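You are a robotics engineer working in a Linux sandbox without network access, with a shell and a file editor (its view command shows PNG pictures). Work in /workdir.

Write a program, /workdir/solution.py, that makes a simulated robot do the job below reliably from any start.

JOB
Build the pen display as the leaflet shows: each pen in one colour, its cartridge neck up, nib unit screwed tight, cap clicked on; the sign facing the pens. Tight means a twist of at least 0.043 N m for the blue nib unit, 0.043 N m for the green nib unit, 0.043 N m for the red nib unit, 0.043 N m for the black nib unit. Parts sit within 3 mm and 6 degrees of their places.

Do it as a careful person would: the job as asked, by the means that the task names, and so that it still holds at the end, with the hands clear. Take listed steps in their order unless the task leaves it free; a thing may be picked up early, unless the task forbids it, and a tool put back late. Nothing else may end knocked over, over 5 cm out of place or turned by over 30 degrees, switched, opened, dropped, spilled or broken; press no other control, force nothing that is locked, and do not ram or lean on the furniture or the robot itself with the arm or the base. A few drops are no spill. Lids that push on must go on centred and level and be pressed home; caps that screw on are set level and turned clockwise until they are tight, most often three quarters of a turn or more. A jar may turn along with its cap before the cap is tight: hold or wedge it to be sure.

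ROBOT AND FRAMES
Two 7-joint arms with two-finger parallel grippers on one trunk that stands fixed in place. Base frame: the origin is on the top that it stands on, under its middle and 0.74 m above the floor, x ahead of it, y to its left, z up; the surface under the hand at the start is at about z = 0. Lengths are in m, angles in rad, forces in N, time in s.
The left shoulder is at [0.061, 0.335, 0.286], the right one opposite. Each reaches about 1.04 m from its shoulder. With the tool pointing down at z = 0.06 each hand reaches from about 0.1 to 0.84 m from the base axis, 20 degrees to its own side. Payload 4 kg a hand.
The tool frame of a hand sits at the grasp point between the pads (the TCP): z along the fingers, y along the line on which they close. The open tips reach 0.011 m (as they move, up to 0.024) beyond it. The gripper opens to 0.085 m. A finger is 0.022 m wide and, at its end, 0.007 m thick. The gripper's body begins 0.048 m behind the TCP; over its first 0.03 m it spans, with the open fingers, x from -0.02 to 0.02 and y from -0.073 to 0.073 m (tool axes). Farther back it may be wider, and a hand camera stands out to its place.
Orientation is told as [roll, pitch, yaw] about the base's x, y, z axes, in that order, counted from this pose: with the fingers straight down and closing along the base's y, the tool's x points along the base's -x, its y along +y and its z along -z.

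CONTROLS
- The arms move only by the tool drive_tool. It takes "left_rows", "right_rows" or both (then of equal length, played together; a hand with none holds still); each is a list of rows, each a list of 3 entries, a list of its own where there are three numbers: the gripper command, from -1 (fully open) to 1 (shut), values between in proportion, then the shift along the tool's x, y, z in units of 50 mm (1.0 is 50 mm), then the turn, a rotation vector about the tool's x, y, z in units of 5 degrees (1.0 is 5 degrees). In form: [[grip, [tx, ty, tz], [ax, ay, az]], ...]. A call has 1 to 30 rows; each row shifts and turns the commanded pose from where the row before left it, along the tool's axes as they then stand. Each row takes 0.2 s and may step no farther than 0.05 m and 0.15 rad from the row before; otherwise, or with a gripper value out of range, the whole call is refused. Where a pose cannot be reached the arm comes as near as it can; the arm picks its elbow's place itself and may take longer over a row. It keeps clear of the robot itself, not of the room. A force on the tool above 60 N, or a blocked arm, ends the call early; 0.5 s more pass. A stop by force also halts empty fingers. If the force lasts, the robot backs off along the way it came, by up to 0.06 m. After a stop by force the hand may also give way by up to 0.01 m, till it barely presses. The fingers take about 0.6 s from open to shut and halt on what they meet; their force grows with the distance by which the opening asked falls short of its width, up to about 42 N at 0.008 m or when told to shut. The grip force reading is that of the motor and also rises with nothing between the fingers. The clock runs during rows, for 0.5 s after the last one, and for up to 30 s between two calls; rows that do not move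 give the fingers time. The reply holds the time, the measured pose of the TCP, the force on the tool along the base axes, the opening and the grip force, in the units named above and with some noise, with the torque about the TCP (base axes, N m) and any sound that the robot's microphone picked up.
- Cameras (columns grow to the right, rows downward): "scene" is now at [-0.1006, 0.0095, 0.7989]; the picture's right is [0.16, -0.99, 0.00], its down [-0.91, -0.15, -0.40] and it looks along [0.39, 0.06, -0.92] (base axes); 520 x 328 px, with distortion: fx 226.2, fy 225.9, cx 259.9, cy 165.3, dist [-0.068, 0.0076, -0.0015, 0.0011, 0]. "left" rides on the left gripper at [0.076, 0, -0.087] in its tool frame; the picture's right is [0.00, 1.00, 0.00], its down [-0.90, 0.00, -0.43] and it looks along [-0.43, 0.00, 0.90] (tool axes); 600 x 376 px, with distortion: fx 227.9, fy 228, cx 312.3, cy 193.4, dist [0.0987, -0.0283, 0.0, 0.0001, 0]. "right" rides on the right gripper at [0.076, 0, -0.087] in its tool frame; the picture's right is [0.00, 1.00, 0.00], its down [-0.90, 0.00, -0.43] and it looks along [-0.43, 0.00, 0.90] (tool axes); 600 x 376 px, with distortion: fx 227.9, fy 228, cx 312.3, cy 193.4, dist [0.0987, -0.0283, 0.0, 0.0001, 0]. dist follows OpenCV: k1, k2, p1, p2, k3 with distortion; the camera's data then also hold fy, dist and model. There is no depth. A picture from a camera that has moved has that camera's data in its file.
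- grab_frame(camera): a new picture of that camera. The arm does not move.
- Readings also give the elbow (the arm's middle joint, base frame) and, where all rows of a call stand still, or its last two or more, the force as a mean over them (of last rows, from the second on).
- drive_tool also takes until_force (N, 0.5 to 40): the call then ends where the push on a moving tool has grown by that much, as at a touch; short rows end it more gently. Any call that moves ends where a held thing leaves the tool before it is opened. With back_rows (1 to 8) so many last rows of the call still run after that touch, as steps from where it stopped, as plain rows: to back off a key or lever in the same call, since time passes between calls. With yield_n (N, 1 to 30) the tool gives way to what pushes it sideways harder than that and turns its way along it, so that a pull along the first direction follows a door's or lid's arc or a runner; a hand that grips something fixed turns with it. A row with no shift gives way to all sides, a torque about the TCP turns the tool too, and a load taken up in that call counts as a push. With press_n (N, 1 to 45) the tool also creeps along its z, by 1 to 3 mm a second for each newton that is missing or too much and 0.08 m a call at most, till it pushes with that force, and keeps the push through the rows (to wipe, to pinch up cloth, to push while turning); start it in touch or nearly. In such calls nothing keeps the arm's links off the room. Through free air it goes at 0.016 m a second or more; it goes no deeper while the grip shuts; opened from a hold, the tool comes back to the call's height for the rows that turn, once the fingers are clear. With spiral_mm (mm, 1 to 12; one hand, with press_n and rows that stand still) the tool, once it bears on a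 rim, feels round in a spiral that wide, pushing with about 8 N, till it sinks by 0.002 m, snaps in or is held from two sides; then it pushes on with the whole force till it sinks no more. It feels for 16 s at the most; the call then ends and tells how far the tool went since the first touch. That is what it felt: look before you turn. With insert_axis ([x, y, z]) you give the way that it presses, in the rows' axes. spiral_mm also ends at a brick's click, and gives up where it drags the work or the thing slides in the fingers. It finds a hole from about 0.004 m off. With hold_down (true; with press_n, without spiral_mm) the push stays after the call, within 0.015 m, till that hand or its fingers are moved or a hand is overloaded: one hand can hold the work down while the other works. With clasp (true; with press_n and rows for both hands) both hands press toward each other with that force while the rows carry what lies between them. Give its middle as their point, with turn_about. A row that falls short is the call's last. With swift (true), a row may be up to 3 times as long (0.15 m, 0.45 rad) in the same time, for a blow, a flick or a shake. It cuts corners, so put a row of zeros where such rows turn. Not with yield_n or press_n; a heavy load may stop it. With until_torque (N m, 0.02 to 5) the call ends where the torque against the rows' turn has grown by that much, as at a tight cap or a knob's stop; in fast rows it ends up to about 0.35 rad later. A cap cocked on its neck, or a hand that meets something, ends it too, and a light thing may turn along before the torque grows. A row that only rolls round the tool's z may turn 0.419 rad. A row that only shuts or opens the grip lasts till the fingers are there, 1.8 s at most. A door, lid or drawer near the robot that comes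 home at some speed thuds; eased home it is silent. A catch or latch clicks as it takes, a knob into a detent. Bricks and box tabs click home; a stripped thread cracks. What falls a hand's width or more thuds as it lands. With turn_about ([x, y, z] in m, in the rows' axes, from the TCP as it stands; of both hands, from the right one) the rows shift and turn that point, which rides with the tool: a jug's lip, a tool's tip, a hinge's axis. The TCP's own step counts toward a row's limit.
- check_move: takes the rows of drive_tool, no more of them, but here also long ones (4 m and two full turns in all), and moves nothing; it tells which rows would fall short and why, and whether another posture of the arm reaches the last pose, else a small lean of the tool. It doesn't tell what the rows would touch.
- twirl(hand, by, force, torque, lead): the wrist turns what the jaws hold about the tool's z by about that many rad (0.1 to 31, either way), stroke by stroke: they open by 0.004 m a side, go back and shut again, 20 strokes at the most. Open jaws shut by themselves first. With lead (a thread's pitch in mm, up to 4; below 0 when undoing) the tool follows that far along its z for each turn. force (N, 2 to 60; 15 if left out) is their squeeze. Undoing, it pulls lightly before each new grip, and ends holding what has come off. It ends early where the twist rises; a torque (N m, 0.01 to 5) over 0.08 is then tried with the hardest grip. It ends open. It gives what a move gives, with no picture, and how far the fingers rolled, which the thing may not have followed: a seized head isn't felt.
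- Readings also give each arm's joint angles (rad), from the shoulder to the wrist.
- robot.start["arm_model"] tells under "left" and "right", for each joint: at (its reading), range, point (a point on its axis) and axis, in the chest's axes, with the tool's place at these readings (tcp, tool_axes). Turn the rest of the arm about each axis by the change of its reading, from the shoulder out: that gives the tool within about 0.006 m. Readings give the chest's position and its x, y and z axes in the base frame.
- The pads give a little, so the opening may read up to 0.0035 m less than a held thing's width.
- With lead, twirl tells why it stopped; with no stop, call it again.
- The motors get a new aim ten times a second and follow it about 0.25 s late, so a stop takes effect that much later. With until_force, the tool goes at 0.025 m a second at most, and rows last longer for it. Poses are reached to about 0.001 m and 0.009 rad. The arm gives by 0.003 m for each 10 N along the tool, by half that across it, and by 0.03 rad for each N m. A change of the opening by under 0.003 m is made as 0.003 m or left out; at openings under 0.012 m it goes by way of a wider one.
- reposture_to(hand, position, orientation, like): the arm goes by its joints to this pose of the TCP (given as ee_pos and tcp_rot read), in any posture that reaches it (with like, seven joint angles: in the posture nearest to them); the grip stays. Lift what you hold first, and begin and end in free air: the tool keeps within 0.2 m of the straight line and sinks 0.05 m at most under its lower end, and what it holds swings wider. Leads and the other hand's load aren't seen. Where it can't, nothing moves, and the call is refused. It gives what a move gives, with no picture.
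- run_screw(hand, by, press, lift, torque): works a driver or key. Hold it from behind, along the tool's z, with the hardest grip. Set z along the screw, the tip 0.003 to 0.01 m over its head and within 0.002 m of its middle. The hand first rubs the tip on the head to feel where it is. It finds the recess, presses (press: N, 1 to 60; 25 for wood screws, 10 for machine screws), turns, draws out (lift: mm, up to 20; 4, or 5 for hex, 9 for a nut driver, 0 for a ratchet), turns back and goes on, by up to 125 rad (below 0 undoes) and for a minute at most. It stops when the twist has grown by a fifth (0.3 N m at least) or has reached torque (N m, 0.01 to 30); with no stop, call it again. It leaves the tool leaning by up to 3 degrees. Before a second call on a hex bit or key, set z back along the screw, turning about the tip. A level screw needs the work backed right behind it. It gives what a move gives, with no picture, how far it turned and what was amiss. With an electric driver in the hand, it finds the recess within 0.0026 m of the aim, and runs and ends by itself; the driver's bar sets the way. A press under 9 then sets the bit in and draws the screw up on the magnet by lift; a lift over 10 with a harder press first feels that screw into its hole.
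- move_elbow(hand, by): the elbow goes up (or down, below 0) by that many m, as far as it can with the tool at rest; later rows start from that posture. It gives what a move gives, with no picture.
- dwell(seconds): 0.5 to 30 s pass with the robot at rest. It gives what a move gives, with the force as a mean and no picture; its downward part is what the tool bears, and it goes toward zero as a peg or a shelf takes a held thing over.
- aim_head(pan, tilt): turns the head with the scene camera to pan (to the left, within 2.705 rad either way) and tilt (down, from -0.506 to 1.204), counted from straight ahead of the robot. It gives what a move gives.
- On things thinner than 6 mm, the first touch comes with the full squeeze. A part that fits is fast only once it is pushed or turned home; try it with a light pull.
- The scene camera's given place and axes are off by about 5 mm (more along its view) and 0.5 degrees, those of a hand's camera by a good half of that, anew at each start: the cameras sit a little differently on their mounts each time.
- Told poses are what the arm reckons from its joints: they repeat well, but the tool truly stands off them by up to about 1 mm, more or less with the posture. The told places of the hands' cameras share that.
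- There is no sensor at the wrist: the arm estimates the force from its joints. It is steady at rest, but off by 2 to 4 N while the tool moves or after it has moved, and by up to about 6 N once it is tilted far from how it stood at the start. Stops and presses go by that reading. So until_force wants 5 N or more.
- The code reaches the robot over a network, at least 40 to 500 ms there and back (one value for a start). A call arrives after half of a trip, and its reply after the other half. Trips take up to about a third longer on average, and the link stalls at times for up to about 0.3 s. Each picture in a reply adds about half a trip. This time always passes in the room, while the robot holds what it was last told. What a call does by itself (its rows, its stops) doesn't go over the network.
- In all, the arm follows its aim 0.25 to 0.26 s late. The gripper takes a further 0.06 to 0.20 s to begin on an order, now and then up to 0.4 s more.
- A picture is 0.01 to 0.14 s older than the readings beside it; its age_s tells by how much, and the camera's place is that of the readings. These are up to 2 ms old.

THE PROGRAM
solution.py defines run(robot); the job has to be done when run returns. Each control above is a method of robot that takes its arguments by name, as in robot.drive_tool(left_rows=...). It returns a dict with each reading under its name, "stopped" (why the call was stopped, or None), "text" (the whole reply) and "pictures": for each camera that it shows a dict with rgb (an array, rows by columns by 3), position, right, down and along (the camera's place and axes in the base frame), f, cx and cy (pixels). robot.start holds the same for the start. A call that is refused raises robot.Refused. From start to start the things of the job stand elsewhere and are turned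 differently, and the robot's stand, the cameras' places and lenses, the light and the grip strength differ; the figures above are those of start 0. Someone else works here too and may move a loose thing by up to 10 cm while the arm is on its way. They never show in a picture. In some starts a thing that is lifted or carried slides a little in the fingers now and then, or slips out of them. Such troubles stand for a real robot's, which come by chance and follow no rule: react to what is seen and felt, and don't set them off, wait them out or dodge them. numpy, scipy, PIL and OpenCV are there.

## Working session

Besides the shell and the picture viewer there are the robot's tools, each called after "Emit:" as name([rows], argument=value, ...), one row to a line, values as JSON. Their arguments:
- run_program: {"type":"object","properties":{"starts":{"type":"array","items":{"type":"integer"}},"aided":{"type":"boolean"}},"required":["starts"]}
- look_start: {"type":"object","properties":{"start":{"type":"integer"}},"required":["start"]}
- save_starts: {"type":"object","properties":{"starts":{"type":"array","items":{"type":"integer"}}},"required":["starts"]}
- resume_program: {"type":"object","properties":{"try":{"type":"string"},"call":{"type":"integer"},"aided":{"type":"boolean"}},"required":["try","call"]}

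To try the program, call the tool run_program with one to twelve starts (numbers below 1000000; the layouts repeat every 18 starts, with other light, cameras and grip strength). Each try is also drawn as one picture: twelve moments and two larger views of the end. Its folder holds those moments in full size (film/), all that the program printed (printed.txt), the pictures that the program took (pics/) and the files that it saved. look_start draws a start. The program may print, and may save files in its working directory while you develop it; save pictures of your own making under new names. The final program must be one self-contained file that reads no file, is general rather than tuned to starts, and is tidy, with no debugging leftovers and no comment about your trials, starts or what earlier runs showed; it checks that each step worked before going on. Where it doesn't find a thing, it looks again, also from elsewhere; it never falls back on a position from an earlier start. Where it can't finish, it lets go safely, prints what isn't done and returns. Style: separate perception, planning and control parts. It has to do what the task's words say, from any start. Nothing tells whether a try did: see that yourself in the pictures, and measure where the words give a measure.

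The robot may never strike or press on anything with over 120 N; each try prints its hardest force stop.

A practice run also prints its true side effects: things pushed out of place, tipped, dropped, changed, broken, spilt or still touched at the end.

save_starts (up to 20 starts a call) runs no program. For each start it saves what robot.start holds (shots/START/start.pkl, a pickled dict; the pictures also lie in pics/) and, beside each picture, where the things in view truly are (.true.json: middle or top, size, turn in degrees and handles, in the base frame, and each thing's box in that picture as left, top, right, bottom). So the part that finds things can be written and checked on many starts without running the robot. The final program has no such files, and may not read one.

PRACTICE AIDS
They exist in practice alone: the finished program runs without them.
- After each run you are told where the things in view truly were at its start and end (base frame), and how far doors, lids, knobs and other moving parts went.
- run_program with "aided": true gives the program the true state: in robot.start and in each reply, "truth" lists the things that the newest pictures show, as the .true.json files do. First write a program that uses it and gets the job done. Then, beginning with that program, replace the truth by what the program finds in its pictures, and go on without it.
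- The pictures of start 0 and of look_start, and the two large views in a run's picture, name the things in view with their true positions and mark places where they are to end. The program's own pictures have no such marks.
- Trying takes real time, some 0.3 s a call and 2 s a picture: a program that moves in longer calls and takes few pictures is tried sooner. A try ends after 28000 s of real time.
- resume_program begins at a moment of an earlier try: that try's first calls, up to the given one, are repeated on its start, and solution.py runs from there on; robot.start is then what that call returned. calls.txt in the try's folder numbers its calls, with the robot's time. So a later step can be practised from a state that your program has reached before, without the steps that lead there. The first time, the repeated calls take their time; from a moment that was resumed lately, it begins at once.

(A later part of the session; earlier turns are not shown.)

View /workdir/pics/a.png

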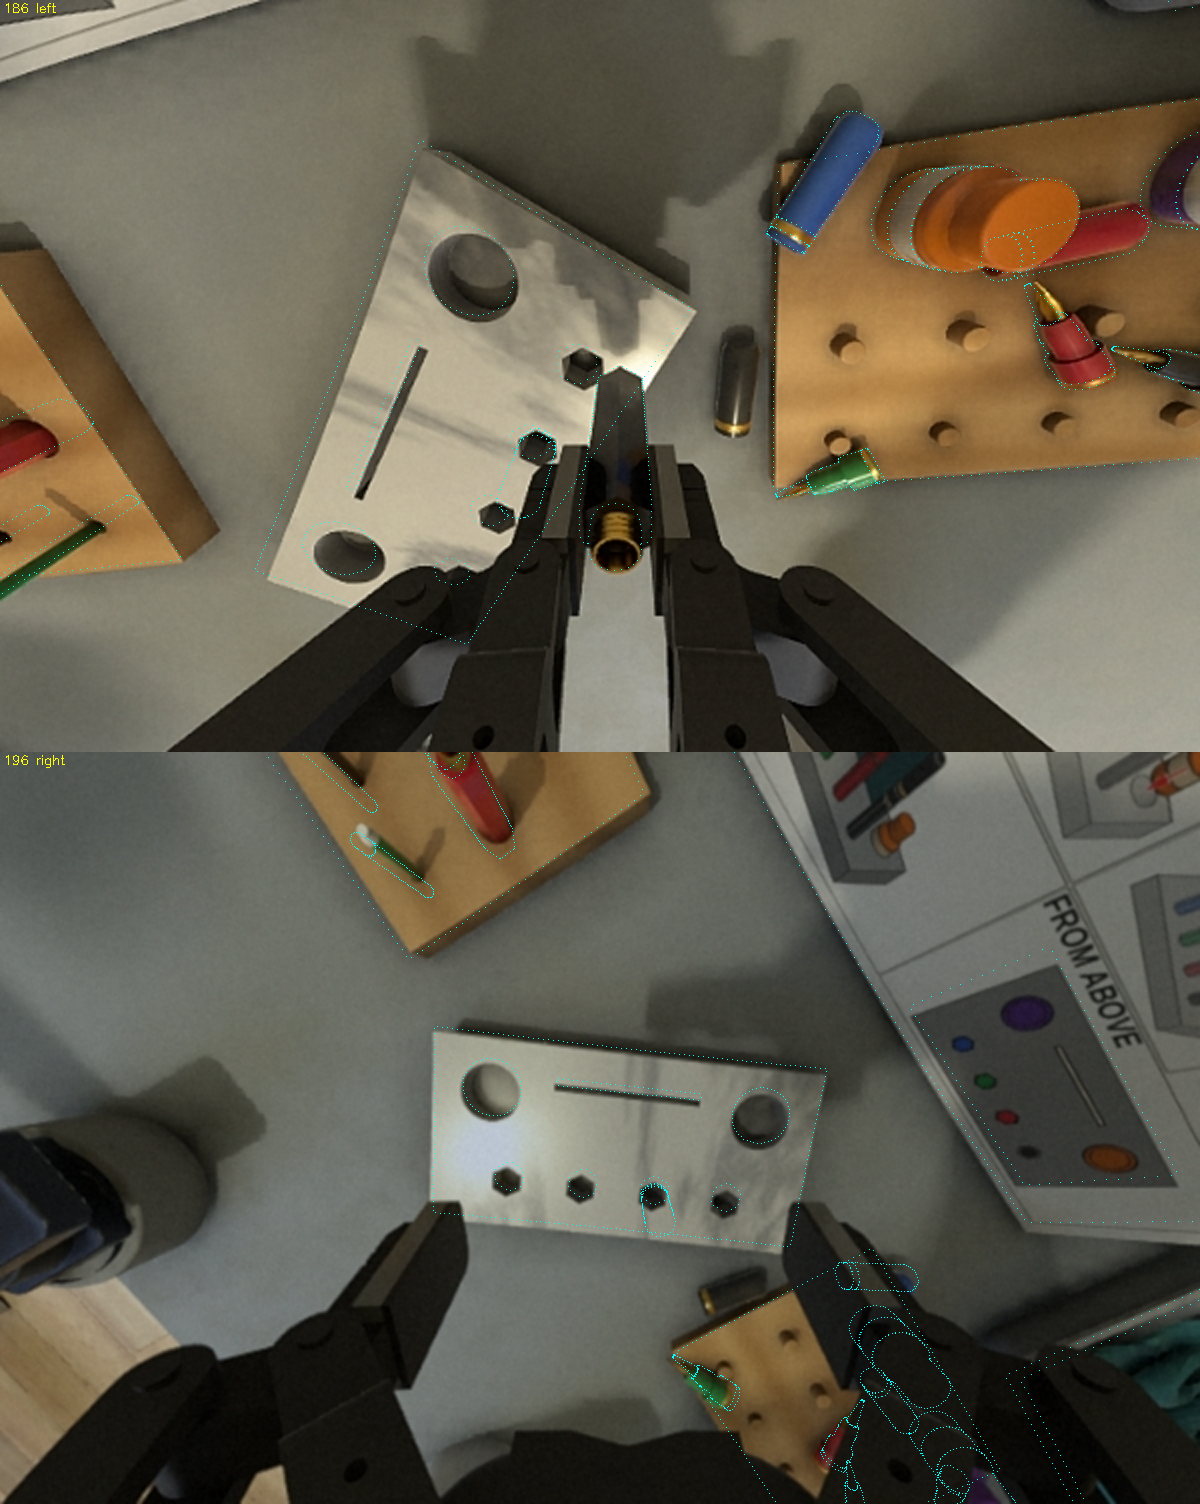

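```bash
cd /workdir/dev; wc -l src/*; cat src/00_head* src/10_shapes* src/20_views*
```

```text
   103 src/00_head.py
   248 src/10_shapes.py
   145 src/20_views.py
   149 src/22_edges.py
   206 src/24_parts.py
   217 src/28_scene.py
   100 src/40_kinematics.py
   121 src/42_routes.py
   344 src/44_grasps.py
   154 src/50_control.py
   141 src/52_eyes.py
   314 src/54_skills.py
   128 src/60_job.py
  2370 total
"""Builds the pen display that the leaflet shows, with a two-armed robot.

The file has five parts: geometry, models of the things, perception, planning and control. The job at
the end ties them together. Poses are 4 x 4 matrices in the base frame, lengths are in metres.
"""
import functools
import itertools
from dataclasses import dataclass, field

import cv2
import numpy as np
from scipy import ndimage
from scipy.spatial.transform import Rotation

MM = 0.001
DEG = np.pi / 180
X, Y, Z = np.eye(3)


# ======================================================================================================
# Geometry
# ======================================================================================================

def unit(vectors):
    vectors = np.asarray(vectors, float)
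    return vectors / np.maximum(np.linalg.norm(vectors, axis=-1, keepdims=True), 1e-12)


def angle_between(a, b):
    return float(np.arccos(np.clip(unit(a) @ unit(b), -1, 1)))


def skew(v):
    return np.array([[0, -v[2], v[1]], [v[2], 0, -v[0]], [-v[1], v[0], 0]])


def shift(vector):
    pose = np.eye(4)
    pose[:3, 3] = vector
    return pose


def turn(rotation_vector):
    pose = np.eye(4)
    angle = np.linalg.norm(rotation_vector)
    if angle > 1e-12:
        k = skew(np.asarray(rotation_vector) / angle)
        pose[:3, :3] += np.sin(angle) * k + (1 - np.cos(angle)) * k @ k
    return pose


def rotation_of(pose):
    return Rotation.from_matrix(pose[:3, :3]).as_rotvec()


def inverse(pose):
    result = np.eye(4)
    result[:3, :3] = pose[:3, :3].T
    result[:3, 3] = -pose[:3, 3] @ pose[:3, :3]
    return result


def transform(pose, points):
    return np.asarray(points) @ pose[:3, :3].T + pose[:3, 3]


def origin(pose):
    return pose[:3, 3]


def axis(pose):
    return pose[:3, 2]


def yaw_of(pose):
    return float(np.arctan2(pose[1, 0], pose[0, 0]))


def heading(angle):
    return np.array([np.cos(angle), np.sin(angle), 0.0])


def pose_along(position, z_axis, x_hint):
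    """The pose at a position with the given z axis and its x axis as near to the hint as can be."""
    pose = shift(position)
    pose[:3, 2] = unit(z_axis)
    pose[:3, 1] = unit(np.cross(z_axis, x_hint))
    pose[:3, 0] = np.cross(pose[:3, 1], pose[:3, 2])
    return pose


def swing(a, b):
    """The rotation vector of the shortest turn from one direction to another."""
    return unit(np.cross(a, b)) * angle_between(a, b)


def distance(a, b):
    return float(np.linalg.norm(origin(a) - origin(b)))


def distance_from_segment(points, a, b):
    shares = np.clip((points - a) @ (b - a) / ((b - a) @ (b - a)), 0, 1)
    return float(np.linalg.norm(points - a - np.outer(shares, b - a), axis=1).min())


# ======================================================================================================
# Models of the things and of the gripper
# ======================================================================================================

class Piece:
    """A convex solid between two polygons with the same number of corners."""

    def __init__(self, bottom, top, material):
        self.bottom, self.top, self.material = np.array(bottom, float), np.array(top, float), material
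        self.corners = np.vstack([self.bottom, self.top])
        base, ahead = self.bottom, np.roll(self.bottom, -1, axis=0)
        lid = np.cross(base[1] - base[0], base[2] - base[0])
        normals = unit(np.vstack([np.cross(ahead - base, self.top - base), lid, lid]))
        anchors = np.vstack([base, base[0], self.top[0]])
        normals *= np.sign(np.sum((anchors - self.corners.mean(0)) * normals, axis=1))[:, None]
        self.normals, self.offsets = normals, np.sum(normals * anchors, axis=1)

    def moved(self, pose):
        return Piece(transform(pose, self.bottom), transform(pose, self.top), self.material)

    def edges(self):
        """Each edge as its two ends and the normals of its two faces."""
        count = len(self.bottom)
        for i in range(count):
            j = (i + 1) % count
            yield self.bottom[j], self.top[j], self.normals[i], self.normals[j]
            yield self.bottom[i], self.bottom[j], self.normals[i], self.normals[count]
            yield self.top[i], self.top[j], self.normals[i], self.normals[count + 1]

    def faces(self):
        """Each face as quadrilaterals, with its normal."""
        count = len(self.bottom)
        for i in range(count):
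            j = (i + 1) % count
            yield (self.bottom[i], self.bottom[j], self.top[j], self.top[i]), self.normals[i]
        for ring, normal in ((self.bottom, self.normals[count]), (self.top, self.normals[count + 1])):
            for i in range(count // 2 - 1):
                yield (ring[i], ring[i + 1], ring[-i - 2], ring[-i - 1]), normal


def polygon(radius, z, sides=24):
    """A regular polygon with a flat toward +x; the radius is that of its flats."""
    angles = (np.arange(sides) + 0.5) * 2 * np.pi / sides
    radius = radius / np.cos(np.pi / sides) if sides < 12 else radius
    return np.c_[radius * np.cos(angles), radius * np.sin(angles), np.full(sides, z)]


def rectangle(x0, x1, y0, y1, z):
    return np.array([[x0, y0, z], [x1, y0, z], [x1, y1, z], [x0, y1, z]], float)


def bevelled(x, y, bevel, z):
    """A rectangle of these half sides with its corners cut off."""
    half = [(x - bevel, -y), (x, bevel - y), (x, y - bevel), (x - bevel, y)]
    return np.array([(side * a, side * b, z) for side in (1, -1) for a, b in half], float)


def lathe(z0, z1, r0, r1, material, sides=24):
    """A cylinder or cone around z, given in millimetres."""
    return Piece(polygon(r0, z0, sides) * MM, polygon(r1, z1, sides) * MM, material)


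def box(xs, ys, zs, material):
    """A box, given by its ranges in millimetres."""
    return Piece(rectangle(*xs, *ys, zs[0]) * MM, rectangle(*xs, *ys, zs[1]) * MM, material)


def extruded(half_width, outline, material='black'):
    """A prism along x, given by its outline in millimetres."""
    return Piece(*(np.array([(x, y, z) for y, z in outline]) * MM for x in (-half_width, half_width)), material)


def midpoints(length, spacing):
    count = max(1, round(length / spacing))
    return (np.arange(count) + 0.5) / count


class Shape:
    """A union of convex pieces. Marks are outlines by which it is found, its top face lying to their left."""

    def __init__(self, pieces, marks=(), spacing=2 * MM):
        self.pieces, self.marks, self.spacing = pieces, marks, spacing
        self.materials = np.array([piece.material for piece in pieces] + [''])
        self.normals = np.vstack([piece.normals for piece in pieces])
        self.offsets = np.concatenate([piece.offsets for piece in pieces])
        self.firsts = np.cumsum([0] + [len(piece.offsets) for piece in pieces[:-1]])
        corners = np.vstack([piece.corners for piece in pieces])
        self.low, self.high = corners.min(0), corners.max(0)
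        self.centre = (self.low + self.high) / 2
        self.radius = np.linalg.norm(corners - self.centre, axis=1).max()

    def clearance(self, points):
        """A lower bound on each point's distance from the shape, negative inside."""
        heights = points @ self.normals.T - self.offsets
        return np.maximum.reduceat(heights, self.firsts, axis=1).min(1)

    def cast(self, eye, points, margin=0.0):
        """What the rays from the eye through the points meet first: its material, and the share of the way to it."""
        rate = (points - eye) @ self.normals.T
        crossing = (self.offsets + margin - self.normals @ eye) / np.where(rate == 0, 1e-12, rate)
        enter = np.maximum.reduceat(np.where(rate < 0, crossing, 0), self.firsts, axis=1)
        leave = np.minimum.reduceat(np.where(rate >= 0, crossing, np.inf), self.firsts, axis=1)
        enter = np.c_[np.where(enter < leave, enter, np.inf), np.full(len(points), 1e6)]
        return self.materials[enter.argmin(1)], enter.min(1)

    def edges(self):
        """Points along the marks, or else along all edges: each with its direction and its faces' normals."""
        if self.marks:
            lines = [(a, b, Z, -Z) for mark in self.marks for a, b in zip(mark, np.roll(mark, -1, axis=0))]
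        else:
            lines = [edge for piece in self.pieces for edge in piece.edges()]
        samples = [(a + share * (b - a), unit(b - a), first, second) for a, b, first, second in lines
                   for share in midpoints(np.linalg.norm(b - a), self.spacing)]
        return np.array(samples).transpose(1, 0, 2)

    def outline(self, eye, pixel):
        """The edges seen from the eye: points, directions across them, and the materials behind and ahead."""
        points, along, first, second = self.edges
        rays = points - eye
        across = unit(np.cross(rays, along))
        if self.marks:
            return points, across, np.full(len(points), self.materials[0]), np.full(len(points), '')
        facing = np.array([np.sum(normal * rays, axis=1) < 0 for normal in (first, second)])
        sharp = np.sum(first * second, axis=1) < 0.7
        keep = (facing[0] != facing[1]) | (facing[0] & sharp)
        points, across = points[keep], across[keep]
        seen = self.cast(eye, points, -0.3 * MM)[1] > 1 - 0.5 * MM / np.linalg.norm(points - eye, axis=1)
        behind, ahead = (self.cast(eye, points + side * pixel * across)[0] for side in (-1, 1))
        flip = behind == ''
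        across[flip] *= -1
        behind, ahead = np.where(flip, ahead, behind), np.where(flip, behind, ahead)
        keep = seen & (behind != ahead)
        return points[keep], across[keep], behind[keep], ahead[keep]

    @functools.cache
    def hull(self, step):
        """Points along all edges and across all faces, for collision checks."""
        points = []
        for piece in self.pieces:
            for (a, b, c, d), _ in piece.faces():
                u = np.linspace(0, 1, 2 + int(np.linalg.norm(b - a) / step))[:, None, None]
                v = np.linspace(0, 1, 2 + int(np.linalg.norm(d - a) / step))[None, :, None]
                points.append(((a + u * (b - a)) * (1 - v) + (d + u * (c - d)) * v).reshape(-1, 3))
        points = np.vstack(points)
        points = points[np.unique(np.round(points / (step / 3)), axis=0, return_index=True)[1]]
        return points[self.clearance(points) > -0.5 * MM]


OPEN_GAP = 0.0853
CAMERA_IN_TOOL = pose_along([0.076, 0, -0.087], [-0.43, 0, 0.903], Y)


def fingertip(gap):
    """How far the fingertips reach beyond the TCP at an opening."""
    return 0.011 + np.sqrt(0.0575 ** 2 - (gap / 2 - 0.0057) ** 2) - 0.044


@functools.cache
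def gripper(gap_mm):
    """The palm, the fingers and their links at an opening, in the tool's frame."""
    pad, tip = gap_mm / 2, fingertip(gap_mm * MM) / MM
    knuckle = (63 + 0.11 * gap_mm, -63 - 0.26 * gap_mm)
    links = ((11, [(pad, tip), (pad + 7.5, tip), (pad + 7.5, tip - 38), (pad, tip - 38)]),
             (12, [(pad + 3, tip - 6), (pad + 12.5, tip - 6), (pad + 31, tip - 47), (pad + 3, tip - 50)]),
             (19, [(pad + 1, tip - 39), (pad + 14, tip - 39), (21, -84), (7, -84)]),
             (15, [(pad + 19, tip - 51), (pad + 31, tip - 47), knuckle, (30, -90)]))
    pieces = [extruded(width, [(side * y, z) for y, z in outline]) for width, outline in links for side in (1, -1)]
    return Shape(pieces + [extruded(14, [(-20, -50), (20, -50), (42, -82), (42, -105), (-42, -105), (-42, -82)])])


WRIST = Shape([lathe(-310, -100, 40, 40, 'white', 12), box((35, 102), (-15, 15), (-130, -84), 'black'),
               box((-56, -28), (-20, 20), (-125, -85), 'black'), box((35, 82), (-47, 47), (-165, -135), 'white')])
CAMERA_CORNERS = np.vstack([piece.corners for piece in WRIST.pieces[1::2]])
LIMB = Shape([lathe(0, 420, 50, 50, 'white', 12)])

PENS = ('blue', 'green', 'red', 'black')
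INKS = ('purple', 'orange')
STAND_TOP, STAND_FLOOR = 30 * MM, 8 * MM
PEN_HOLES = {colour: np.array([x, -30, 0]) * MM for colour, x in zip(PENS, (-72, -24, 24, 72))}
INK_WELLS = {colour: np.array([x, 27, 0]) * MM for colour, x in zip(INKS, (-85, 85))}
SIGN_SLOT = np.array([0, 35, 0]) * MM

STAND = Shape([box((-120, 120), (-60, 60), (0, 30), 'white')], spacing=3 * MM, marks=[
    rectangle(-120, 120, -60, 60, 30) * MM, rectangle(-46, 46, -2.1, 2.1, 30)[::-1] * MM + SIGN_SLOT,
    *(polygon(9, 30, 6)[::-1] * MM + hole for hole in PEN_HOLES.values()),
    *(polygon(18, 30)[::-1] * MM + well for well in INK_WELLS.values())])

BOARD_TOP, RACK_TOP, RACK_FLOOR = 12 * MM, 24 * MM, 6 * MM
ROWS = [[np.array([x, y, 0]) * MM for x in (-75, -25, 25, 75)] for y in (0, -52)]
RACK_SLOT = np.array([0, 58, 0]) * MM
RACK = Shape([box((-105, 105), (-80, 80), (0, 24), 'wood')], [rectangle(-105, 105, -80, 80, 24) * MM], 4 * MM)
BOARD = Shape([box((-105, 105), (-80, 80), (0, 12), 'wood')]
              + [lathe(12, 24, 5.2, 5.2, 'wood', 12).moved(shift(place)) for row in ROWS for place in row],
              [rectangle(-105, 105, -80, 80, 12) * MM], 4 * MM)
TRAY = Shape([Piece(bevelled(146, 111, 10, 0) * MM, bevelled(152, 117, 10, 44) * MM, 'grey'),
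              Piece(rectangle(-135, 135, -100, 100, 44) * MM, rectangle(-80, 80, -45, 45, 115) * MM, 'grey')],
             [rectangle(-152, 152, -117, 117, 44) * MM, rectangle(-145, 145, -110, 110, 44)[::-1] * MM], 5 * MM)
LEANING = shift([0, -0.0965, 0.003]) @ turn(X * 54 * DEG)
LEAFLET = Shape([extruded(210, [(-97, 0), (97, 0), (95, 266), (-97, 3)], 'white')], spacing=5 * MM, marks=[
    transform(LEANING, rectangle(-210, 210, 0, 325, 0) * MM),
    transform(LEANING, rectangle(31, 177, 12, 77, 0)[::-1] * MM)])
MAST = Shape([Piece(polygon(60, 0, 12) * MM, polygon(40, 800, 12) * MM - 0.1 * X, 'black')])


@dataclass(frozen=True)
class Kind:
    """A kind of part. Its origin is the middle of its lower end; lengths in the profile are millimetres."""
    name: str
    colours: tuple
    profile: tuple      # sections from below: (from, to, lower radius, upper radius, material or None for its colour)
    seat: float         # the height of its lower end in the finished display
    entry: float        # the height at which its lower end meets what takes it
    top_grip: float     # how far above its lower end the fingertips are when it is held from above
    flats: int = 0      # how many flat sides it has, one of them toward +x; none if it is round

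    @property
    def length(self):
        return self.profile[-1][1] * MM

    def radius(self, height):
        heights = np.ravel([(low, high - 1e-6) for low, high, *_ in self.profile]) * MM
        return np.interp(height, heights, np.ravel([section[2:4] for section in self.profile]) * MM)

    def width(self, low, high):
        """Its greatest thickness between two heights."""
        return 2 * self.radius(np.linspace(low, high, 20)).max()

    @functools.cache
    def shape(self, colour):
        if self is SIGN:
            return Shape([box((-1.5, 1.3), (-45, 45), (0, 110), 'white'), box((1.3, 1.5), (-45, 45), (0, 110), colour)])
        return Shape([lathe(*size, material or colour, 24 if material or not self.flats else self.flats)
                      for *size, material in self.profile])


BARREL = Kind('barrel', PENS, ((0, 78, 8.5, 8.5, None), (78, 86, 6, 6, 'gold')), STAND_FLOOR, STAND_TOP, 56 * MM, 6)
CARTRIDGE = Kind('cartridge', PENS, ((0, 65, 3.4, 3.4, None), (65, 73, 3.2, 3.2, 'white')), 34.5 * MM, 94 * MM, 58 * MM)
NIB = Kind('nib unit', PENS, ((0, 3, 8.6, 8.6, 'gold'), (3, 14, 8.5, 8.5, None), (14, 24, 6.2, 6.2, None),
                              (24, 32, 6.2, 5.2, None), (32, 51, 3.6, 1, 'gold')), 86.5 * MM, 107.5 * MM, 18 * MM)
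CAP = Kind('cap', PENS, ((0, 3, 8.7, 8.7, None), (3, 7, 9, 9, 'gold'), (7, 44, 8.8, 8.7, None),
                         (44, 47, 8.7, 6.5, None)), 100 * MM, 138 * MM, 25 * MM)
BOTTLE = Kind('ink bottle', INKS, ((0, 13.5, 17, 17, None), (13.5, 30, 17.2, 17.2, 'white'), (30, 34, 17, 17, None),
                                   (34, 42, 17, 12, None), (42, 58.5, 13, 13, None)), STAND_FLOOR, STAND_TOP, 43 * MM)
SIGN = Kind('sign', ('teal',), ((0, 110, 1.5, 1.5, None),), STAND_FLOOR, STAND_TOP, 85 * MM, 2)
LEAFLET_STEPS = (BARREL, CARTRIDGE, NIB, CAP, BOTTLE, SIGN)


# ======================================================================================================
# Perception
# ======================================================================================================

@dataclass(eq=False)
class Thing:
    """A thing in the room. Its place is its pose on what carries it, if anything does; None while it isn't known."""
    name: str
    shape: Shape
    place: np.ndarray = None
    carrier: object = None
    kind: Kind = None
    colour: str = None
    last_seen: np.ndarray = None

    @property
    def pose(self):
        return self.place if self.carrier is None else self.carrier.pose @ self.place

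    def put(self, pose, carrier=None):
        if pose is not None or self.place is not None:
            self.last_seen = transform(self.pose if pose is None else pose, self.shape.centre)
        self.place, self.carrier = pose if carrier is None else inverse(carrier.pose) @ pose, carrier

    @property
    def centre(self):
        return transform(self.pose, self.shape.centre)

    def clearance(self, points):
        return self.shape.clearance(transform(inverse(self.pose), points))

    def hides(self, eye, points, margin):
        rays, toward = unit(points - eye), self.centre - eye
        near = np.linalg.norm(np.cross(rays, toward), axis=1) < self.shape.radius + margin
        if near.any():
            local = inverse(self.pose)
            near[near] = self.shape.cast(transform(local, eye), transform(local, points[near]), margin)[1] < 1
        return near


COLOURS = {'blue': (57, 80, 142), 'green': (54, 116, 64), 'red': (161, 50, 53), 'purple': (107, 60, 145),
           'orange': (187, 101, 30), 'gold': (170, 125, 45), 'teal': (40, 105, 115), 'wood': (213, 168, 121),
           'black': (55, 52, 50), 'white': (210, 205, 195), 'grey': (150, 150, 150)}


def balanced(image):
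    """The image with its colour cast taken out and its grey surfaces, mostly the table, brought to one level."""
    pixels = image[::4, ::4].reshape(-1, 3)
    top = pixels.max(1)
    grey = pixels[(pixels.min(1) > 0.67 * top) & (top > 0.6 * np.median(top)) & (top < 250)]
    if len(grey) < 100:
        return image
    return image * np.float32(140 / np.median(grey.mean(1)) / np.median(grey / grey.mean(1, keepdims=True), axis=0))


def shade(image, material):
    levels = np.log(image + 8) - np.log(np.float32(COLOURS[material]) + 8)
    brightness = levels @ np.float32([1 / 3] * 3)
    tint = levels - brightness[..., None]
    return brightness * {'black': -0.6, 'white': 0.3}.get(material, 0) - np.sqrt((tint * tint) @ np.float32([1] * 3))


def likeness(image, material):
    """For each pixel, how much more it looks like a material than the table and the wood do."""
    return shade(image, material) - shade(np.float32([COLOURS['grey'], COLOURS['wood']]), material).max()


def softened(difference):
    return difference / (np.abs(difference) + 0.1)


class Mount:
    """How a hand camera truly sits, against where the robot says it does."""

    def __init__(self):
        self.correction = np.eye(4)
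        self.calibrated = False


class View:
    """A hand camera's picture, with the tools' poses and openings at that time; the first tool carries it."""

    def __init__(self, picture, mount, tools):
        self.told = pose_along(picture['position'], picture['along'], picture['right'])
        self.mount, self.tools = mount, tools
        self.focal = np.array([picture['f'], picture.get('fy', picture['f'])])
        self.middle = np.array([picture['cx'], picture['cy']])
        self.distortion = np.array(picture.get('dist', np.zeros(5)), float)
        self.image = balanced(cv2.GaussianBlur(picture['rgb'].astype(np.float32), (0, 0), 0.6))
        self.masks = {}

    @property
    def pose(self):
        return self.told @ self.mount.correction

    @property
    def eye(self):
        return origin(self.pose)

    def project(self, points):
        local = transform(inverse(self.pose), points)
        flat = np.clip(local[..., :2] / np.maximum(local[..., 2:], 1e-4), -1.6, 1.6)
        x, y = flat[..., 0], flat[..., 1]
        k1, k2, p1, p2, k3 = self.distortion
        square = np.minimum(x * x + y * y, 2.6)
        gain = 1 + square * (k1 + square * (k2 + square * k3)) + 2 * p1 * y + 2 * p2 * x
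        return (flat * gain[..., None] + square[..., None] * [p2, p1]) * self.focal + self.middle

    @property
    def open_mask(self):
        """The pixels that no gripper covers."""
        calibrated = self.mount.calibrated
        if calibrated not in self.masks:
            covered = np.zeros(self.image.shape[:2], np.uint8)
            for index, (tool, gap) in enumerate(self.tools):
                for piece in gripper(round(gap / MM)).pieces + (WRIST.pieces if index else []):
                    points = transform(tool, (piece.corners[:, None] + piece.corners[None]).reshape(-1, 3) / 2)
                    points = points[(points - self.eye) @ axis(self.pose) > 0.02]
                    if len(points) > 2:
                        cv2.fillConvexPoly(covered, cv2.convexHull(np.round(self.project(points)).astype(np.int32)), 1)
            covered[[0, -1]] = covered[:, [0, -1]] = 1
            reach = 5 if calibrated else 25
            self.masks[calibrated] = 1 - cv2.dilate(covered, np.ones((reach, reach), np.uint8))
        return self.masks[calibrated]

    def sees(self, points, others=(), margin=1.5 * MM):
        seen = sample(self.open_mask, self.project(points)) > 0
        for thing in others:
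            seen[seen] = ~thing.hides(self.eye, points[seen], margin)
        return seen

    @functools.lru_cache(maxsize=40)
    def likeness(self, material):
        return likeness(self.image, material)


def sample(image, pixels):
    """An image's values at any array of pixel positions; zero outside it."""
    flat = pixels.reshape(-1, 2).astype(np.float32)
    padded = np.zeros((len(flat) // 1024 + 1, 1024, 2), np.float32)
    padded.reshape(-1, 2)[:len(flat)] = flat
    values = cv2.remap(image, padded, None, cv2.INTER_LINEAR)
    return values.reshape(-1, *image.shape[2:])[:len(flat)].reshape(pixels.shape[:-1] + image.shape[2:])
```

```bash
cd /workdir/dev; cat src/22_edges* src/24_parts*
```

```text
def contrast(inner, outer, beyond):
    """For each edge, a mix of red, green and blue that is high on its inner side and blind to shadows outside."""
    inside = unit(np.reshape([COLOURS[name] for name in inner], (-1, 3)))
    outside = unit(np.reshape([COLOURS.get(name, seen) for name, seen in zip(outer, beyond)], (-1, 3)))
    outside[inner == 'wood'] = unit(COLOURS['grey'])
    lighter = np.isin(inner, ('white', 'grey')) * (outer == '') + 1.0 * (outer == 'black') - 1.0 * (inner == 'black')
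    return unit(inside - outside * np.sum(inside * outside, axis=1, keepdims=True) + lighter[:, None] * 0.4)


@dataclass
class Edges:
    """Model points on edges, how far off the picture shows each edge, and how that changes as the point moves."""
    points: np.ndarray
    slopes: np.ndarray
    offsets: np.ndarray
    found: np.ndarray

    def rows(self, pivot):
        return np.c_[self.slopes, np.cross(self.points - pivot, self.slopes)]

    def weights(self, reach):
        weights = self.found / (1 + (self.offsets / max(0.5, reach / 4)) ** 2)
        return weights / (0.4 ** 2 * (1 + weights.sum() / 60))


def measure_edges(view, shape, pose, reach, others):
    """Looks for a shape's edges within so many pixels of where a pose puts them."""
    eye = transform(inverse(pose), view.eye)
    pixel = np.linalg.norm(eye - shape.centre) / view.focal[0]
    points, across, inner, outer = shape.outline(eye, 0.7 * pixel)
    points, across = transform(pose, points), across @ pose[:3, :3].T
    seen = view.sees(points, others)
    points, across, inner, outer = points[seen], across[seen], inner[seen], outer[seen]
    pixels = view.project(points)
    jacobian = (view.project(points[:, None] + 1e-5 * np.eye(3)) - pixels[:, None]) / 1e-5
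    along = np.einsum('nk,nkj->nj', np.cross(across, points - view.eye), jacobian)
    normals = unit(along[:, ::-1] * [1, -1])
    normals *= np.sign(np.einsum('nk,nkj,nj->n', across, jacobian, normals))[:, None]
    steps = np.arange(-reach - 1, reach + 1.01, 0.5)
    profiles = sample(view.image, pixels[:, None] + steps[:, None] * normals[:, None])
    levels = np.einsum('nsc,nc->ns', profiles, contrast(inner, outer, profiles[:, -1]))
    drops, steps = levels[:, :-2] - levels[:, 2:], steps[1:-1]
    peaks = (drops[:, 1:-1] >= drops[:, :-2]) & (drops[:, 1:-1] >= drops[:, 2:])
    merit = np.where(peaks, drops[:, 1:-1], 0) * np.exp(-0.5 * (steps[1:-1] / reach) ** 2)
    best, index = merit.argmax(1) + 1, np.arange(len(points))
    before, peak, after = (drops[index, best + k] for k in (-1, 0, 1))
    offsets = steps[best] + 0.25 * np.clip((after - before) / np.maximum(2 * peak - before - after, 1e-6), -1, 1)
    return Edges(points, np.einsum('nkj,nj->nk', jacobian, normals), offsets, merit.max(1, initial=0) > 3)


def nudged(pose, pivot, change):
    return shift(pivot + change[:3]) @ turn(change[3:]) @ shift(-pivot) @ pose


def slack(sideways, upward, tilt, yaw):
    """Standard deviations of a pose, from millimetres and degrees."""
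    return np.array([sideways * MM, sideways * MM, upward * MM, tilt * DEG, tilt * DEG, yaw * DEG])


ON_TABLE = slack(30, 0.3, 0.05, 20)


def fit(views, shape, pose, sigmas, others=(), reaches=(4, 2.5, 1.5, 1.5), frames=None):
    """Refines a pose on the edges in some views; gives it and the share of the edges that agree.

    With frames, one for each view, the pose is counted in the frame and the shape moves with it.
    """
    frames = frames or [np.eye(4)] * len(views)
    pivot, change, agreeing = transform(pose, shape.centre), np.zeros(6), []
    for reach in reaches:
        normal, pull = np.diag(sigmas ** -2.0), -change / sigmas ** 2
        agreeing = []
        for view, frame in zip(views, frames):
            edges = measure_edges(view, shape, frame @ nudged(pose, pivot, change), reach, others)
            rows = edges.rows(transform(frame, pivot + change[:3])) @ np.kron(np.eye(2), frame[:3, :3])
            weighted = rows.T * edges.weights(reach)
            normal, pull = normal + weighted @ rows, pull + weighted @ edges.offsets
            agreeing += list(edges.found & (np.abs(edges.offsets) < 1))
        change = change + np.linalg.solve(normal, pull)
    return nudged(pose, pivot, change), sum(agreeing) / max(len(agreeing), 12)


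def calibrate(mount, views, stands):
    """Fits the camera's mount and the stand's pose together, given the stand's pose as each view has it."""
    sigmas = np.r_[slack(30, 0.5, 0.05, 20), slack(4, 4, 0.5, 0.5)]
    measured = [measure_edges(view, STAND, stand, 1.5, ()) for view, stand in zip(views, stands)]
    in_camera = [inverse(view.pose) @ stand for view, stand in zip(views, stands)]
    start, first = mount.correction, shift(origin(stands[0]) * [1, 1, 0]) @ turn(Z * yaw_of(stands[0]))
    change = np.zeros(12)
    for _ in range(4):
        normal, pull = np.diag(sigmas ** -2.0), -change / sigmas ** 2
        joint = nudged(first, origin(first), change[:6])
        for view, edges, stand, relative in zip(views, measured, stands, in_camera):
            as_seen = transform(stand @ inverse(relative) @ inverse(view.pose) @ joint @ inverse(stand), edges.points)
            rows = np.c_[edges.rows(origin(first)), -edges.rows(view.eye) @ np.kron(np.eye(2), view.pose[:3, :3])]
            weighted = rows.T * edges.weights(1.5)
            normal = normal + weighted @ rows
            pull = pull + weighted @ (edges.offsets + np.sum(edges.slopes * (edges.points - as_seen), axis=1))
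        change = change + np.linalg.solve(normal, pull)
        mount.correction = start @ nudged(np.eye(4), np.zeros(3), change[6:])
    return nudged(first, origin(first), change[:6])


MAP_STEP = 3 * MM
MAP_X, MAP_Y = np.arange(0, 0.78, MAP_STEP), np.arange(-0.81, 0.66, MAP_STEP)


def map_points(height):
    x, y = np.meshgrid(MAP_X, MAP_Y, indexing='ij')
    return np.stack([x, y, np.full_like(x, height)], axis=-1)


def edge_map(views, height, mix):
    """The mean direction of the steps in brightness or colour on a level plane, as a vector for each map cell."""
    points = map_points(height)
    total, count = np.zeros(points.shape[:2] + (2,), np.float32), np.zeros(points.shape[:2], np.float32)
    for view in views:
        pixels = view.project(points)
        seen = cv2.erode(sample(view.open_mask, pixels), np.ones((3, 3)))
        level = cv2.GaussianBlur(sample(view.image, pixels) @ np.float32(mix), (0, 0), 0.7)
        slope = np.stack(np.gradient(level), axis=-1)
        total += slope / np.hypot(np.linalg.norm(slope, axis=-1), 7)[..., None] * seen[..., None]
        count += seen
    return cv2.GaussianBlur(total / (count[..., None] + 0.5), (0, 0), 0.8)


def match_marks(views, shape, yaws, count=3):
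    """The poses on the table at which a shape's level marks best match the pictures, with scores, the best first."""
    points, along = shape.edges[:2]
    level = (np.abs(along[:, 2]) < 0.01) & (points[:, 2] < 0.1)
    points, inward = points[level], np.cross(Z, along[level])
    heights, layers = np.unique(points[:, 2].round(4), return_inverse=True)
    mix = contrast(shape.materials[:1], shape.materials[-1:], [COLOURS['grey']])[0]
    maps = np.concatenate([edge_map(views, height, mix) for height in heights], axis=-1)
    half = int(np.linalg.norm(points[:, :2], axis=1).max() / MAP_STEP) + 1
    maps = np.pad(maps, ((half, half), (half, half), (0, 0))).transpose(2, 0, 1).copy()
    best, best_yaw = np.full((len(MAP_X), len(MAP_Y)), -np.inf), np.zeros((len(MAP_X), len(MAP_Y)))
    for yaw in yaws:
        cells = np.round(transform(turn(Z * yaw), points) / MAP_STEP).astype(int) + half
        score = np.zeros(best.shape, np.float32)
        for (i, j, _), layer, direction in zip(cells, layers, transform(turn(Z * yaw), inward) / len(points)):
            for k in (0, 1):
                score = cv2.scaleAdd(maps[2 * layer + k, i:i + len(MAP_X), j:j + len(MAP_Y)], direction[k], score)
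        best_yaw[score > best] = yaw
        best = np.maximum(best, score)
    peaks = sorted(map(tuple, np.argwhere(best == ndimage.maximum_filter(best, 25))), key=lambda cell: -best[cell])
    return [(shift([MAP_X[i], MAP_Y[j], 0]) @ turn(Z * best_yaw[i, j]), float(best[i, j])) for i, j in peaks[:count]]


def evidence(views, shape, pose, others=(), least_seen=0.5):
    """How clearly the pictures show a shape's edges at a pose, each with the right colour inside; up to 1."""
    total, weight, whole = 0.0, 0.0, 1e-6
    for view in views:
        eye = transform(inverse(pose), view.eye)
        pixel = np.linalg.norm(eye - shape.centre) / view.focal[0]
        points, across, inner, outer = shape.outline(eye, 0.7 * pixel)
        seen = view.sees(transform(pose, points), others)
        pixels = view.project(transform(pose, [points - 1.2 * pixel * across, points + 1.2 * pixel * across]))
        for material in set(inner):
            for beyond in set(outer[inner == material]):
                group = (inner == material) & (outer == beyond)
                inside, outside = sample(view.likeness(material), pixels[:, group & seen])
                size = np.sqrt(group.sum())
                total += softened(inside - outside).sum() / size
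                weight, whole = weight + len(inside) / size, whole + size
    return float(total / max(weight, least_seen * whole))


def resemblance(views, kind, colour, ends, axes, reach):
    """A quick estimate of the evidence for a part in many placements, given by their lower ends and axes."""
    def step(material, inside, outside):
        inner, outer = sample(view.likeness(material or colour), view.project(np.array([inside, outside])))
        return softened(inner - outer)

    def surface(height, angle, margin=0.0):
        radius = np.maximum(kind.radius(height) + margin, 0)
        return ends + height * axes + radius * (np.cos(angle) * front + np.sin(angle) * side)

    total = 0
    for view in views:
        toward = view.eye - ends - kind.length / 2 * axes
        side = unit(np.cross(axes, toward))
        front = np.cross(side, axes)
        gap = max(reach, 1.1 * np.linalg.norm(toward[0]) / view.focal[0])
        rising = np.sum(toward * axes, axis=1, keepdims=True) > 0
        score, weight = 0, 0
        for low, high, _, _, material in kind.profile:
            heights = (low + midpoints(high - low, 9) * (high - low))[:, None, None] * MM
            sides = np.array([step(material, surface(heights, angle, -gap), surface(heights, angle, gap))
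                              for angle in (-np.pi / 2, np.pi / 2)])
            share = np.sqrt(high - low) * (2 if material and colour == 'black' else 1)
            score, weight = score + share * (sides.mean((0, 1)) + sides.min(0).mean(0)) / 2, weight + share
            if material:
                angles = np.array([-0.9, 0, 0.9])[:, None, None]
                inside = surface((low + high) / 2 * MM, angles)
                for height in (low * MM - gap, high * MM + gap):
                    if 0 < height < kind.length:
                        steps = step(material, inside, surface(height, angles))
                        score, weight = score + 2.5 * (steps.mean(0) + steps.min(0)), weight + 5
        for height, sign, material in ((0, -1, kind.profile[0][4]), (kind.length - 1e-5, 1, kind.profile[-1][4])):
            rim = np.array([surface(height, angle + np.pi * (rising == (sign > 0))) for angle in (-0.7, 0, 0.7)])
            outward = sign * gap * unit(np.cross(toward, side))
            score, weight = score + 3 * step(material, rim - outward, rim + outward).mean(0), weight + 3
        total = total + score / weight
    return total / len(views)


def colour_spots(views, colour, others, count=8):
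    """The places low over the table where the pictures agree on a small patch of a colour, the clearest first."""
    heights = np.array([7, 14, 21, 30, 42, 56]) * MM
    totals, weights = [0] * len(heights), [0.4] * len(heights)
    for view in views:
        for layer, height in enumerate(heights):
            pixels = view.project(map_points(height))
            seen, level = sample(view.open_mask, pixels), sample(view.likeness(colour), pixels)
            level = cv2.GaussianBlur(np.where(seen, np.maximum(level, 0.15 * level), 2), (0, 0), 0.8)
            patches = cv2.morphologyEx(level, cv2.MORPH_TOPHAT, np.ones((15, 15)))
            totals[layer], weights[layer] = totals[layer] + seen * np.minimum(patches, 0.6), weights[layer] + seen
    maps = np.array([cv2.GaussianBlur(total / weight, (0, 0), 1.5) for total, weight in zip(totals, weights)])
    cells = np.argwhere((maps == ndimage.maximum_filter(maps, (11, 9, 9))) & (maps > 0.04))
    spots = np.c_[MAP_X[cells[:, 1]], MAP_Y[cells[:, 2]], heights[cells[:, 0]]][np.argsort(-maps[tuple(cells.T)])]
    for thing in others:
        spots = spots[thing.clearance(spots) > (-6 * MM if thing.shape is BOARD else 4 * MM if thing.kind else 1 * MM)]
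    return spots[:count]


def views_of_spot(views, spot, others, count=5):
    """The nearest views that show a place and its surroundings."""
    around = spot + np.array([0 * X, X, -X, Y, -Y]) * 0.02
    clear = [view for view in views if view.sees(around).all() and view.sees(spot[None], others, 0)[0]]
    return sorted(clear, key=lambda view: np.linalg.norm(view.eye - spot))[:count]


def directions(tilts, yaws):
    return np.stack(np.broadcast_arrays(np.sin(tilts) * np.cos(yaws), np.sin(tilts) * np.sin(yaws), np.cos(tilts)), -1)


class Ground:
    """The heights of the table and of the furniture on it around a spot."""

    def __init__(self, spot, things):
        self.corner = spot[:2] - 0.08
        cells = np.stack(np.meshgrid(np.arange(80), np.arange(80)), -1).reshape(-1, 2)
        points, eye = np.c_[self.corner + cells * 2 * MM, np.zeros(len(cells))], spot * [1, 1, 0] + 10 * Z
        shares = [thing.shape.cast(*(transform(inverse(thing.pose), p) for p in (eye, points)))[1]
                  for thing in things if thing.shape in (STAND, RACK, BOARD)]
        self.heights = np.float32(10 * (1 - np.min(shares + [np.ones(len(cells))], axis=0))).reshape(80, 80)

    def lowest(self, kind, places, tilts, yaws):
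        """The height of a part's middle where it is let down, at each of these places and in these directions."""
        along, down = directions(tilts, yaws), directions(tilts + np.pi / 2, yaws)
        heights = np.unique(np.r_[np.linspace(0, kind.length, 6), [section[1] * MM for section in kind.profile]] - 1e-5)
        rims = np.array([(height - kind.length / 2) * along + kind.radius(height) * down for height in heights])
        return (sample(self.heights, (places + rims[..., :2] - self.corner) / (2 * MM)) - rims[..., 2]).max(0)

    def resting(self, kind, places, yaws):
        """The tilt at which a part comes to lie at each place, and the height of its middle."""
        tilts = np.arange(63, 127, 4.5) * DEG
        heights = self.lowest(kind, places, tilts[:, None], yaws)
        return tilts[heights.argmin(0)], heights.min(0)


def guesses(kind, spot, ground, random):
    """Placements to begin a search with, lying, upright and leaning: rows of x, y, yaw, tilt and lift."""
    yaws, along, across = np.mgrid[0:2 * np.pi:10 * DEG, -0.4:0.41:0.07, -3:4].reshape(3, -1)
    places = spot[:2] + (along * kind.length * np.array([np.cos(yaws), np.sin(yaws)])
                         + across * 3.3 * MM * np.array([-np.sin(yaws), np.cos(yaws)])).T
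    lying = np.c_[places, yaws, ground.resting(kind, places, yaws)[0], 0 * yaws]
    upright = np.mgrid[-7:8, -7:8, 0:3, :1, :1].reshape(5, -1).T * [2.5 * MM, 2.5 * MM, 120 * DEG, 0, 0]
    upright[:, :2] += spot[:2]
    leaning = random.permutation(lying)[:400] + random.normal(0, [0, 0, 0, 30 * DEG, 6 * MM], (400, 5))
    return np.vstack([lying, upright, leaning])


def placements(views, kind, colour, spot, ground):
    """A few different poses of a part near a spot, with their scores, from a random search that favours rest."""
    random = np.random.default_rng(0)
    tries = guesses(kind, spot, ground, random)
    for spread, reach, families in ((2, 3.5, 24), (1.6, 2.7, 16), (1.2, 2, 10), (0.8, 1.6, 6), (0.5, 1.3, 4), (0, 1.2, 4)):
        places, yaws, tilts, lifts = tries[:, :2], tries[:, 2], tries[:, 3], np.abs(tries[:, 4])
        axes, heights = directions(tilts, yaws), ground.lowest(kind, places, tilts, yaws) + lifts
        ends = np.c_[places, heights] - kind.length / 2 * axes
        unrest = np.minimum(np.abs(heights - ground.resting(kind, places, yaws)[1]), lifts + 0.03 * np.abs(tilts))
        scores = resemblance(views, kind, colour, ends, axes, reach * MM) - 0.15 * np.tanh(unrest / (8 * MM))
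        left, best = np.argsort(-scores), []
        while len(left) and len(best) < families:
            best.append(left[0])
            apart = [np.linalg.norm(end[left] - end[left[0]], axis=1) for end in (ends, ends + kind.length * axes)]
            left = left[np.maximum(*apart) > 6 * MM]
        best = list(dict.fromkeys(best + [np.argmax(scores - np.abs(tilts))]))
        if scores[best[0]] < 0.1:
            break
        children = np.repeat(tries[best], 400 // len(best), axis=0)
        noise = random.normal(0, spread, children.shape) * [MM, MM, 3 * DEG, 1.5 * DEG, 0.4 * MM]
        tries = np.vstack([tries[best], children + noise])
    return [(pose_along(ends[i], axes[i], heading(yaws[i] + np.pi / 2)), float(scores[i])) for i in best]


LYING, STANDING = slack(2, 1, 4, 6), slack(2, 0.7, 0.3, 1)
FAINT, DISTINCT, CLEAR = 0.25, 0.4, 0.5


def colour_lead(views, part, pose, others):
    """By how much the middle of a pen part looks more like its own colour than like that of any other pen."""
    heights = [low + share * (high - low) for low, high, *_, material in part.kind.profile if not material
               for share in midpoints(high - low, 3)]
    points = transform(pose, np.outer(heights, Z) * MM)
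    seen = np.vstack([sample(view.image, view.project(points[view.sees(points, others, 0)])) for view in views])
    if not len(seen):
        return 0.0
    leads = {colour: 0.06 if colour == 'black' else np.percentile(likeness(seen, colour), 65) for colour in PENS}
    return leads.pop(part.colour) - max(leads.values())


def weighed(views, part, pose, sigmas, others, reaches=(2, 1.5)):
    """A pose of a part fitted to the pictures, and a score up to 1 for how clearly it is seen there."""
    pose = fit(views, part.shape, pose, sigmas, others, reaches)[0]
    lead = colour_lead(views, part, pose, others) if part.colour in PENS else 0
    doubt = lead * (2 if part.kind in (BARREL, CARTRIDGE) else 5)
    return pose, float(evidence(views, part.shape, pose, others) * np.clip(1 + doubt, 0.4, 1))


def match_part(views, part, spot, others):
    """The best pose for a loose part near a spot, and its score."""
    options = placements(views, part.kind, part.colour, spot, Ground(spot, others))
    matches = [(options[0][0], 0.0)]
    for pose, rough in options:
        upright = axis(pose)[2] > np.cos(12 * DEG)
        if rough > max(0.1, options[0][1] - (0.3 if upright else 0.15)):
            start = shift(origin(pose) + (axis(pose) - Z) * part.kind.length / 2) if upright else pose
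            pose, score = weighed(views, part, start, STANDING if upright else LYING, others)
            matches.append((pose, score if upright else min(score + 0.1, 0.7 * score + 0.3 * rough)))
    return max(matches, key=lambda match: match[1])


def overlap(thing, pose, other, other_pose):
    """Whether two parts, or two pieces of furniture, would run through each other at these poses."""
    if thing.kind is None:
        outlines = (np.float32(transform(place, rectangle(*np.c_[shape.low, shape.high][:2].ravel(), 0))[:, :2] / MM)
                    for shape, place in ((thing.shape, pose), (other.shape, other_pose)))
        return cv2.intersectConvexConvex(*outlines)[0] * MM ** 2 > 0.002
    core = transform(pose, np.outer(np.linspace(0.1, 0.9, 9), thing.kind.length * Z))
    return other.shape.clearance(transform(inverse(other_pose), core)).min() < 1 * MM


def share_out(options, least):
    """The best choice among the matches of several things in which no two overlap and each has a least score."""
    lists = [[(None, least, None)] + sorted(matches, key=lambda match: -match[1])[:4] for matches in options.values()]
    for choice in sorted(itertools.product(*lists), key=lambda choice: -sum(match[1] for match in choice)):
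        found = {thing: match for thing, match in zip(options, choice) if match[0] is not None}
        if not any(overlap(a, found[a][0], b, found[b][0]) for a, b in itertools.combinations(found, 2)):
            return found
    return {}
```

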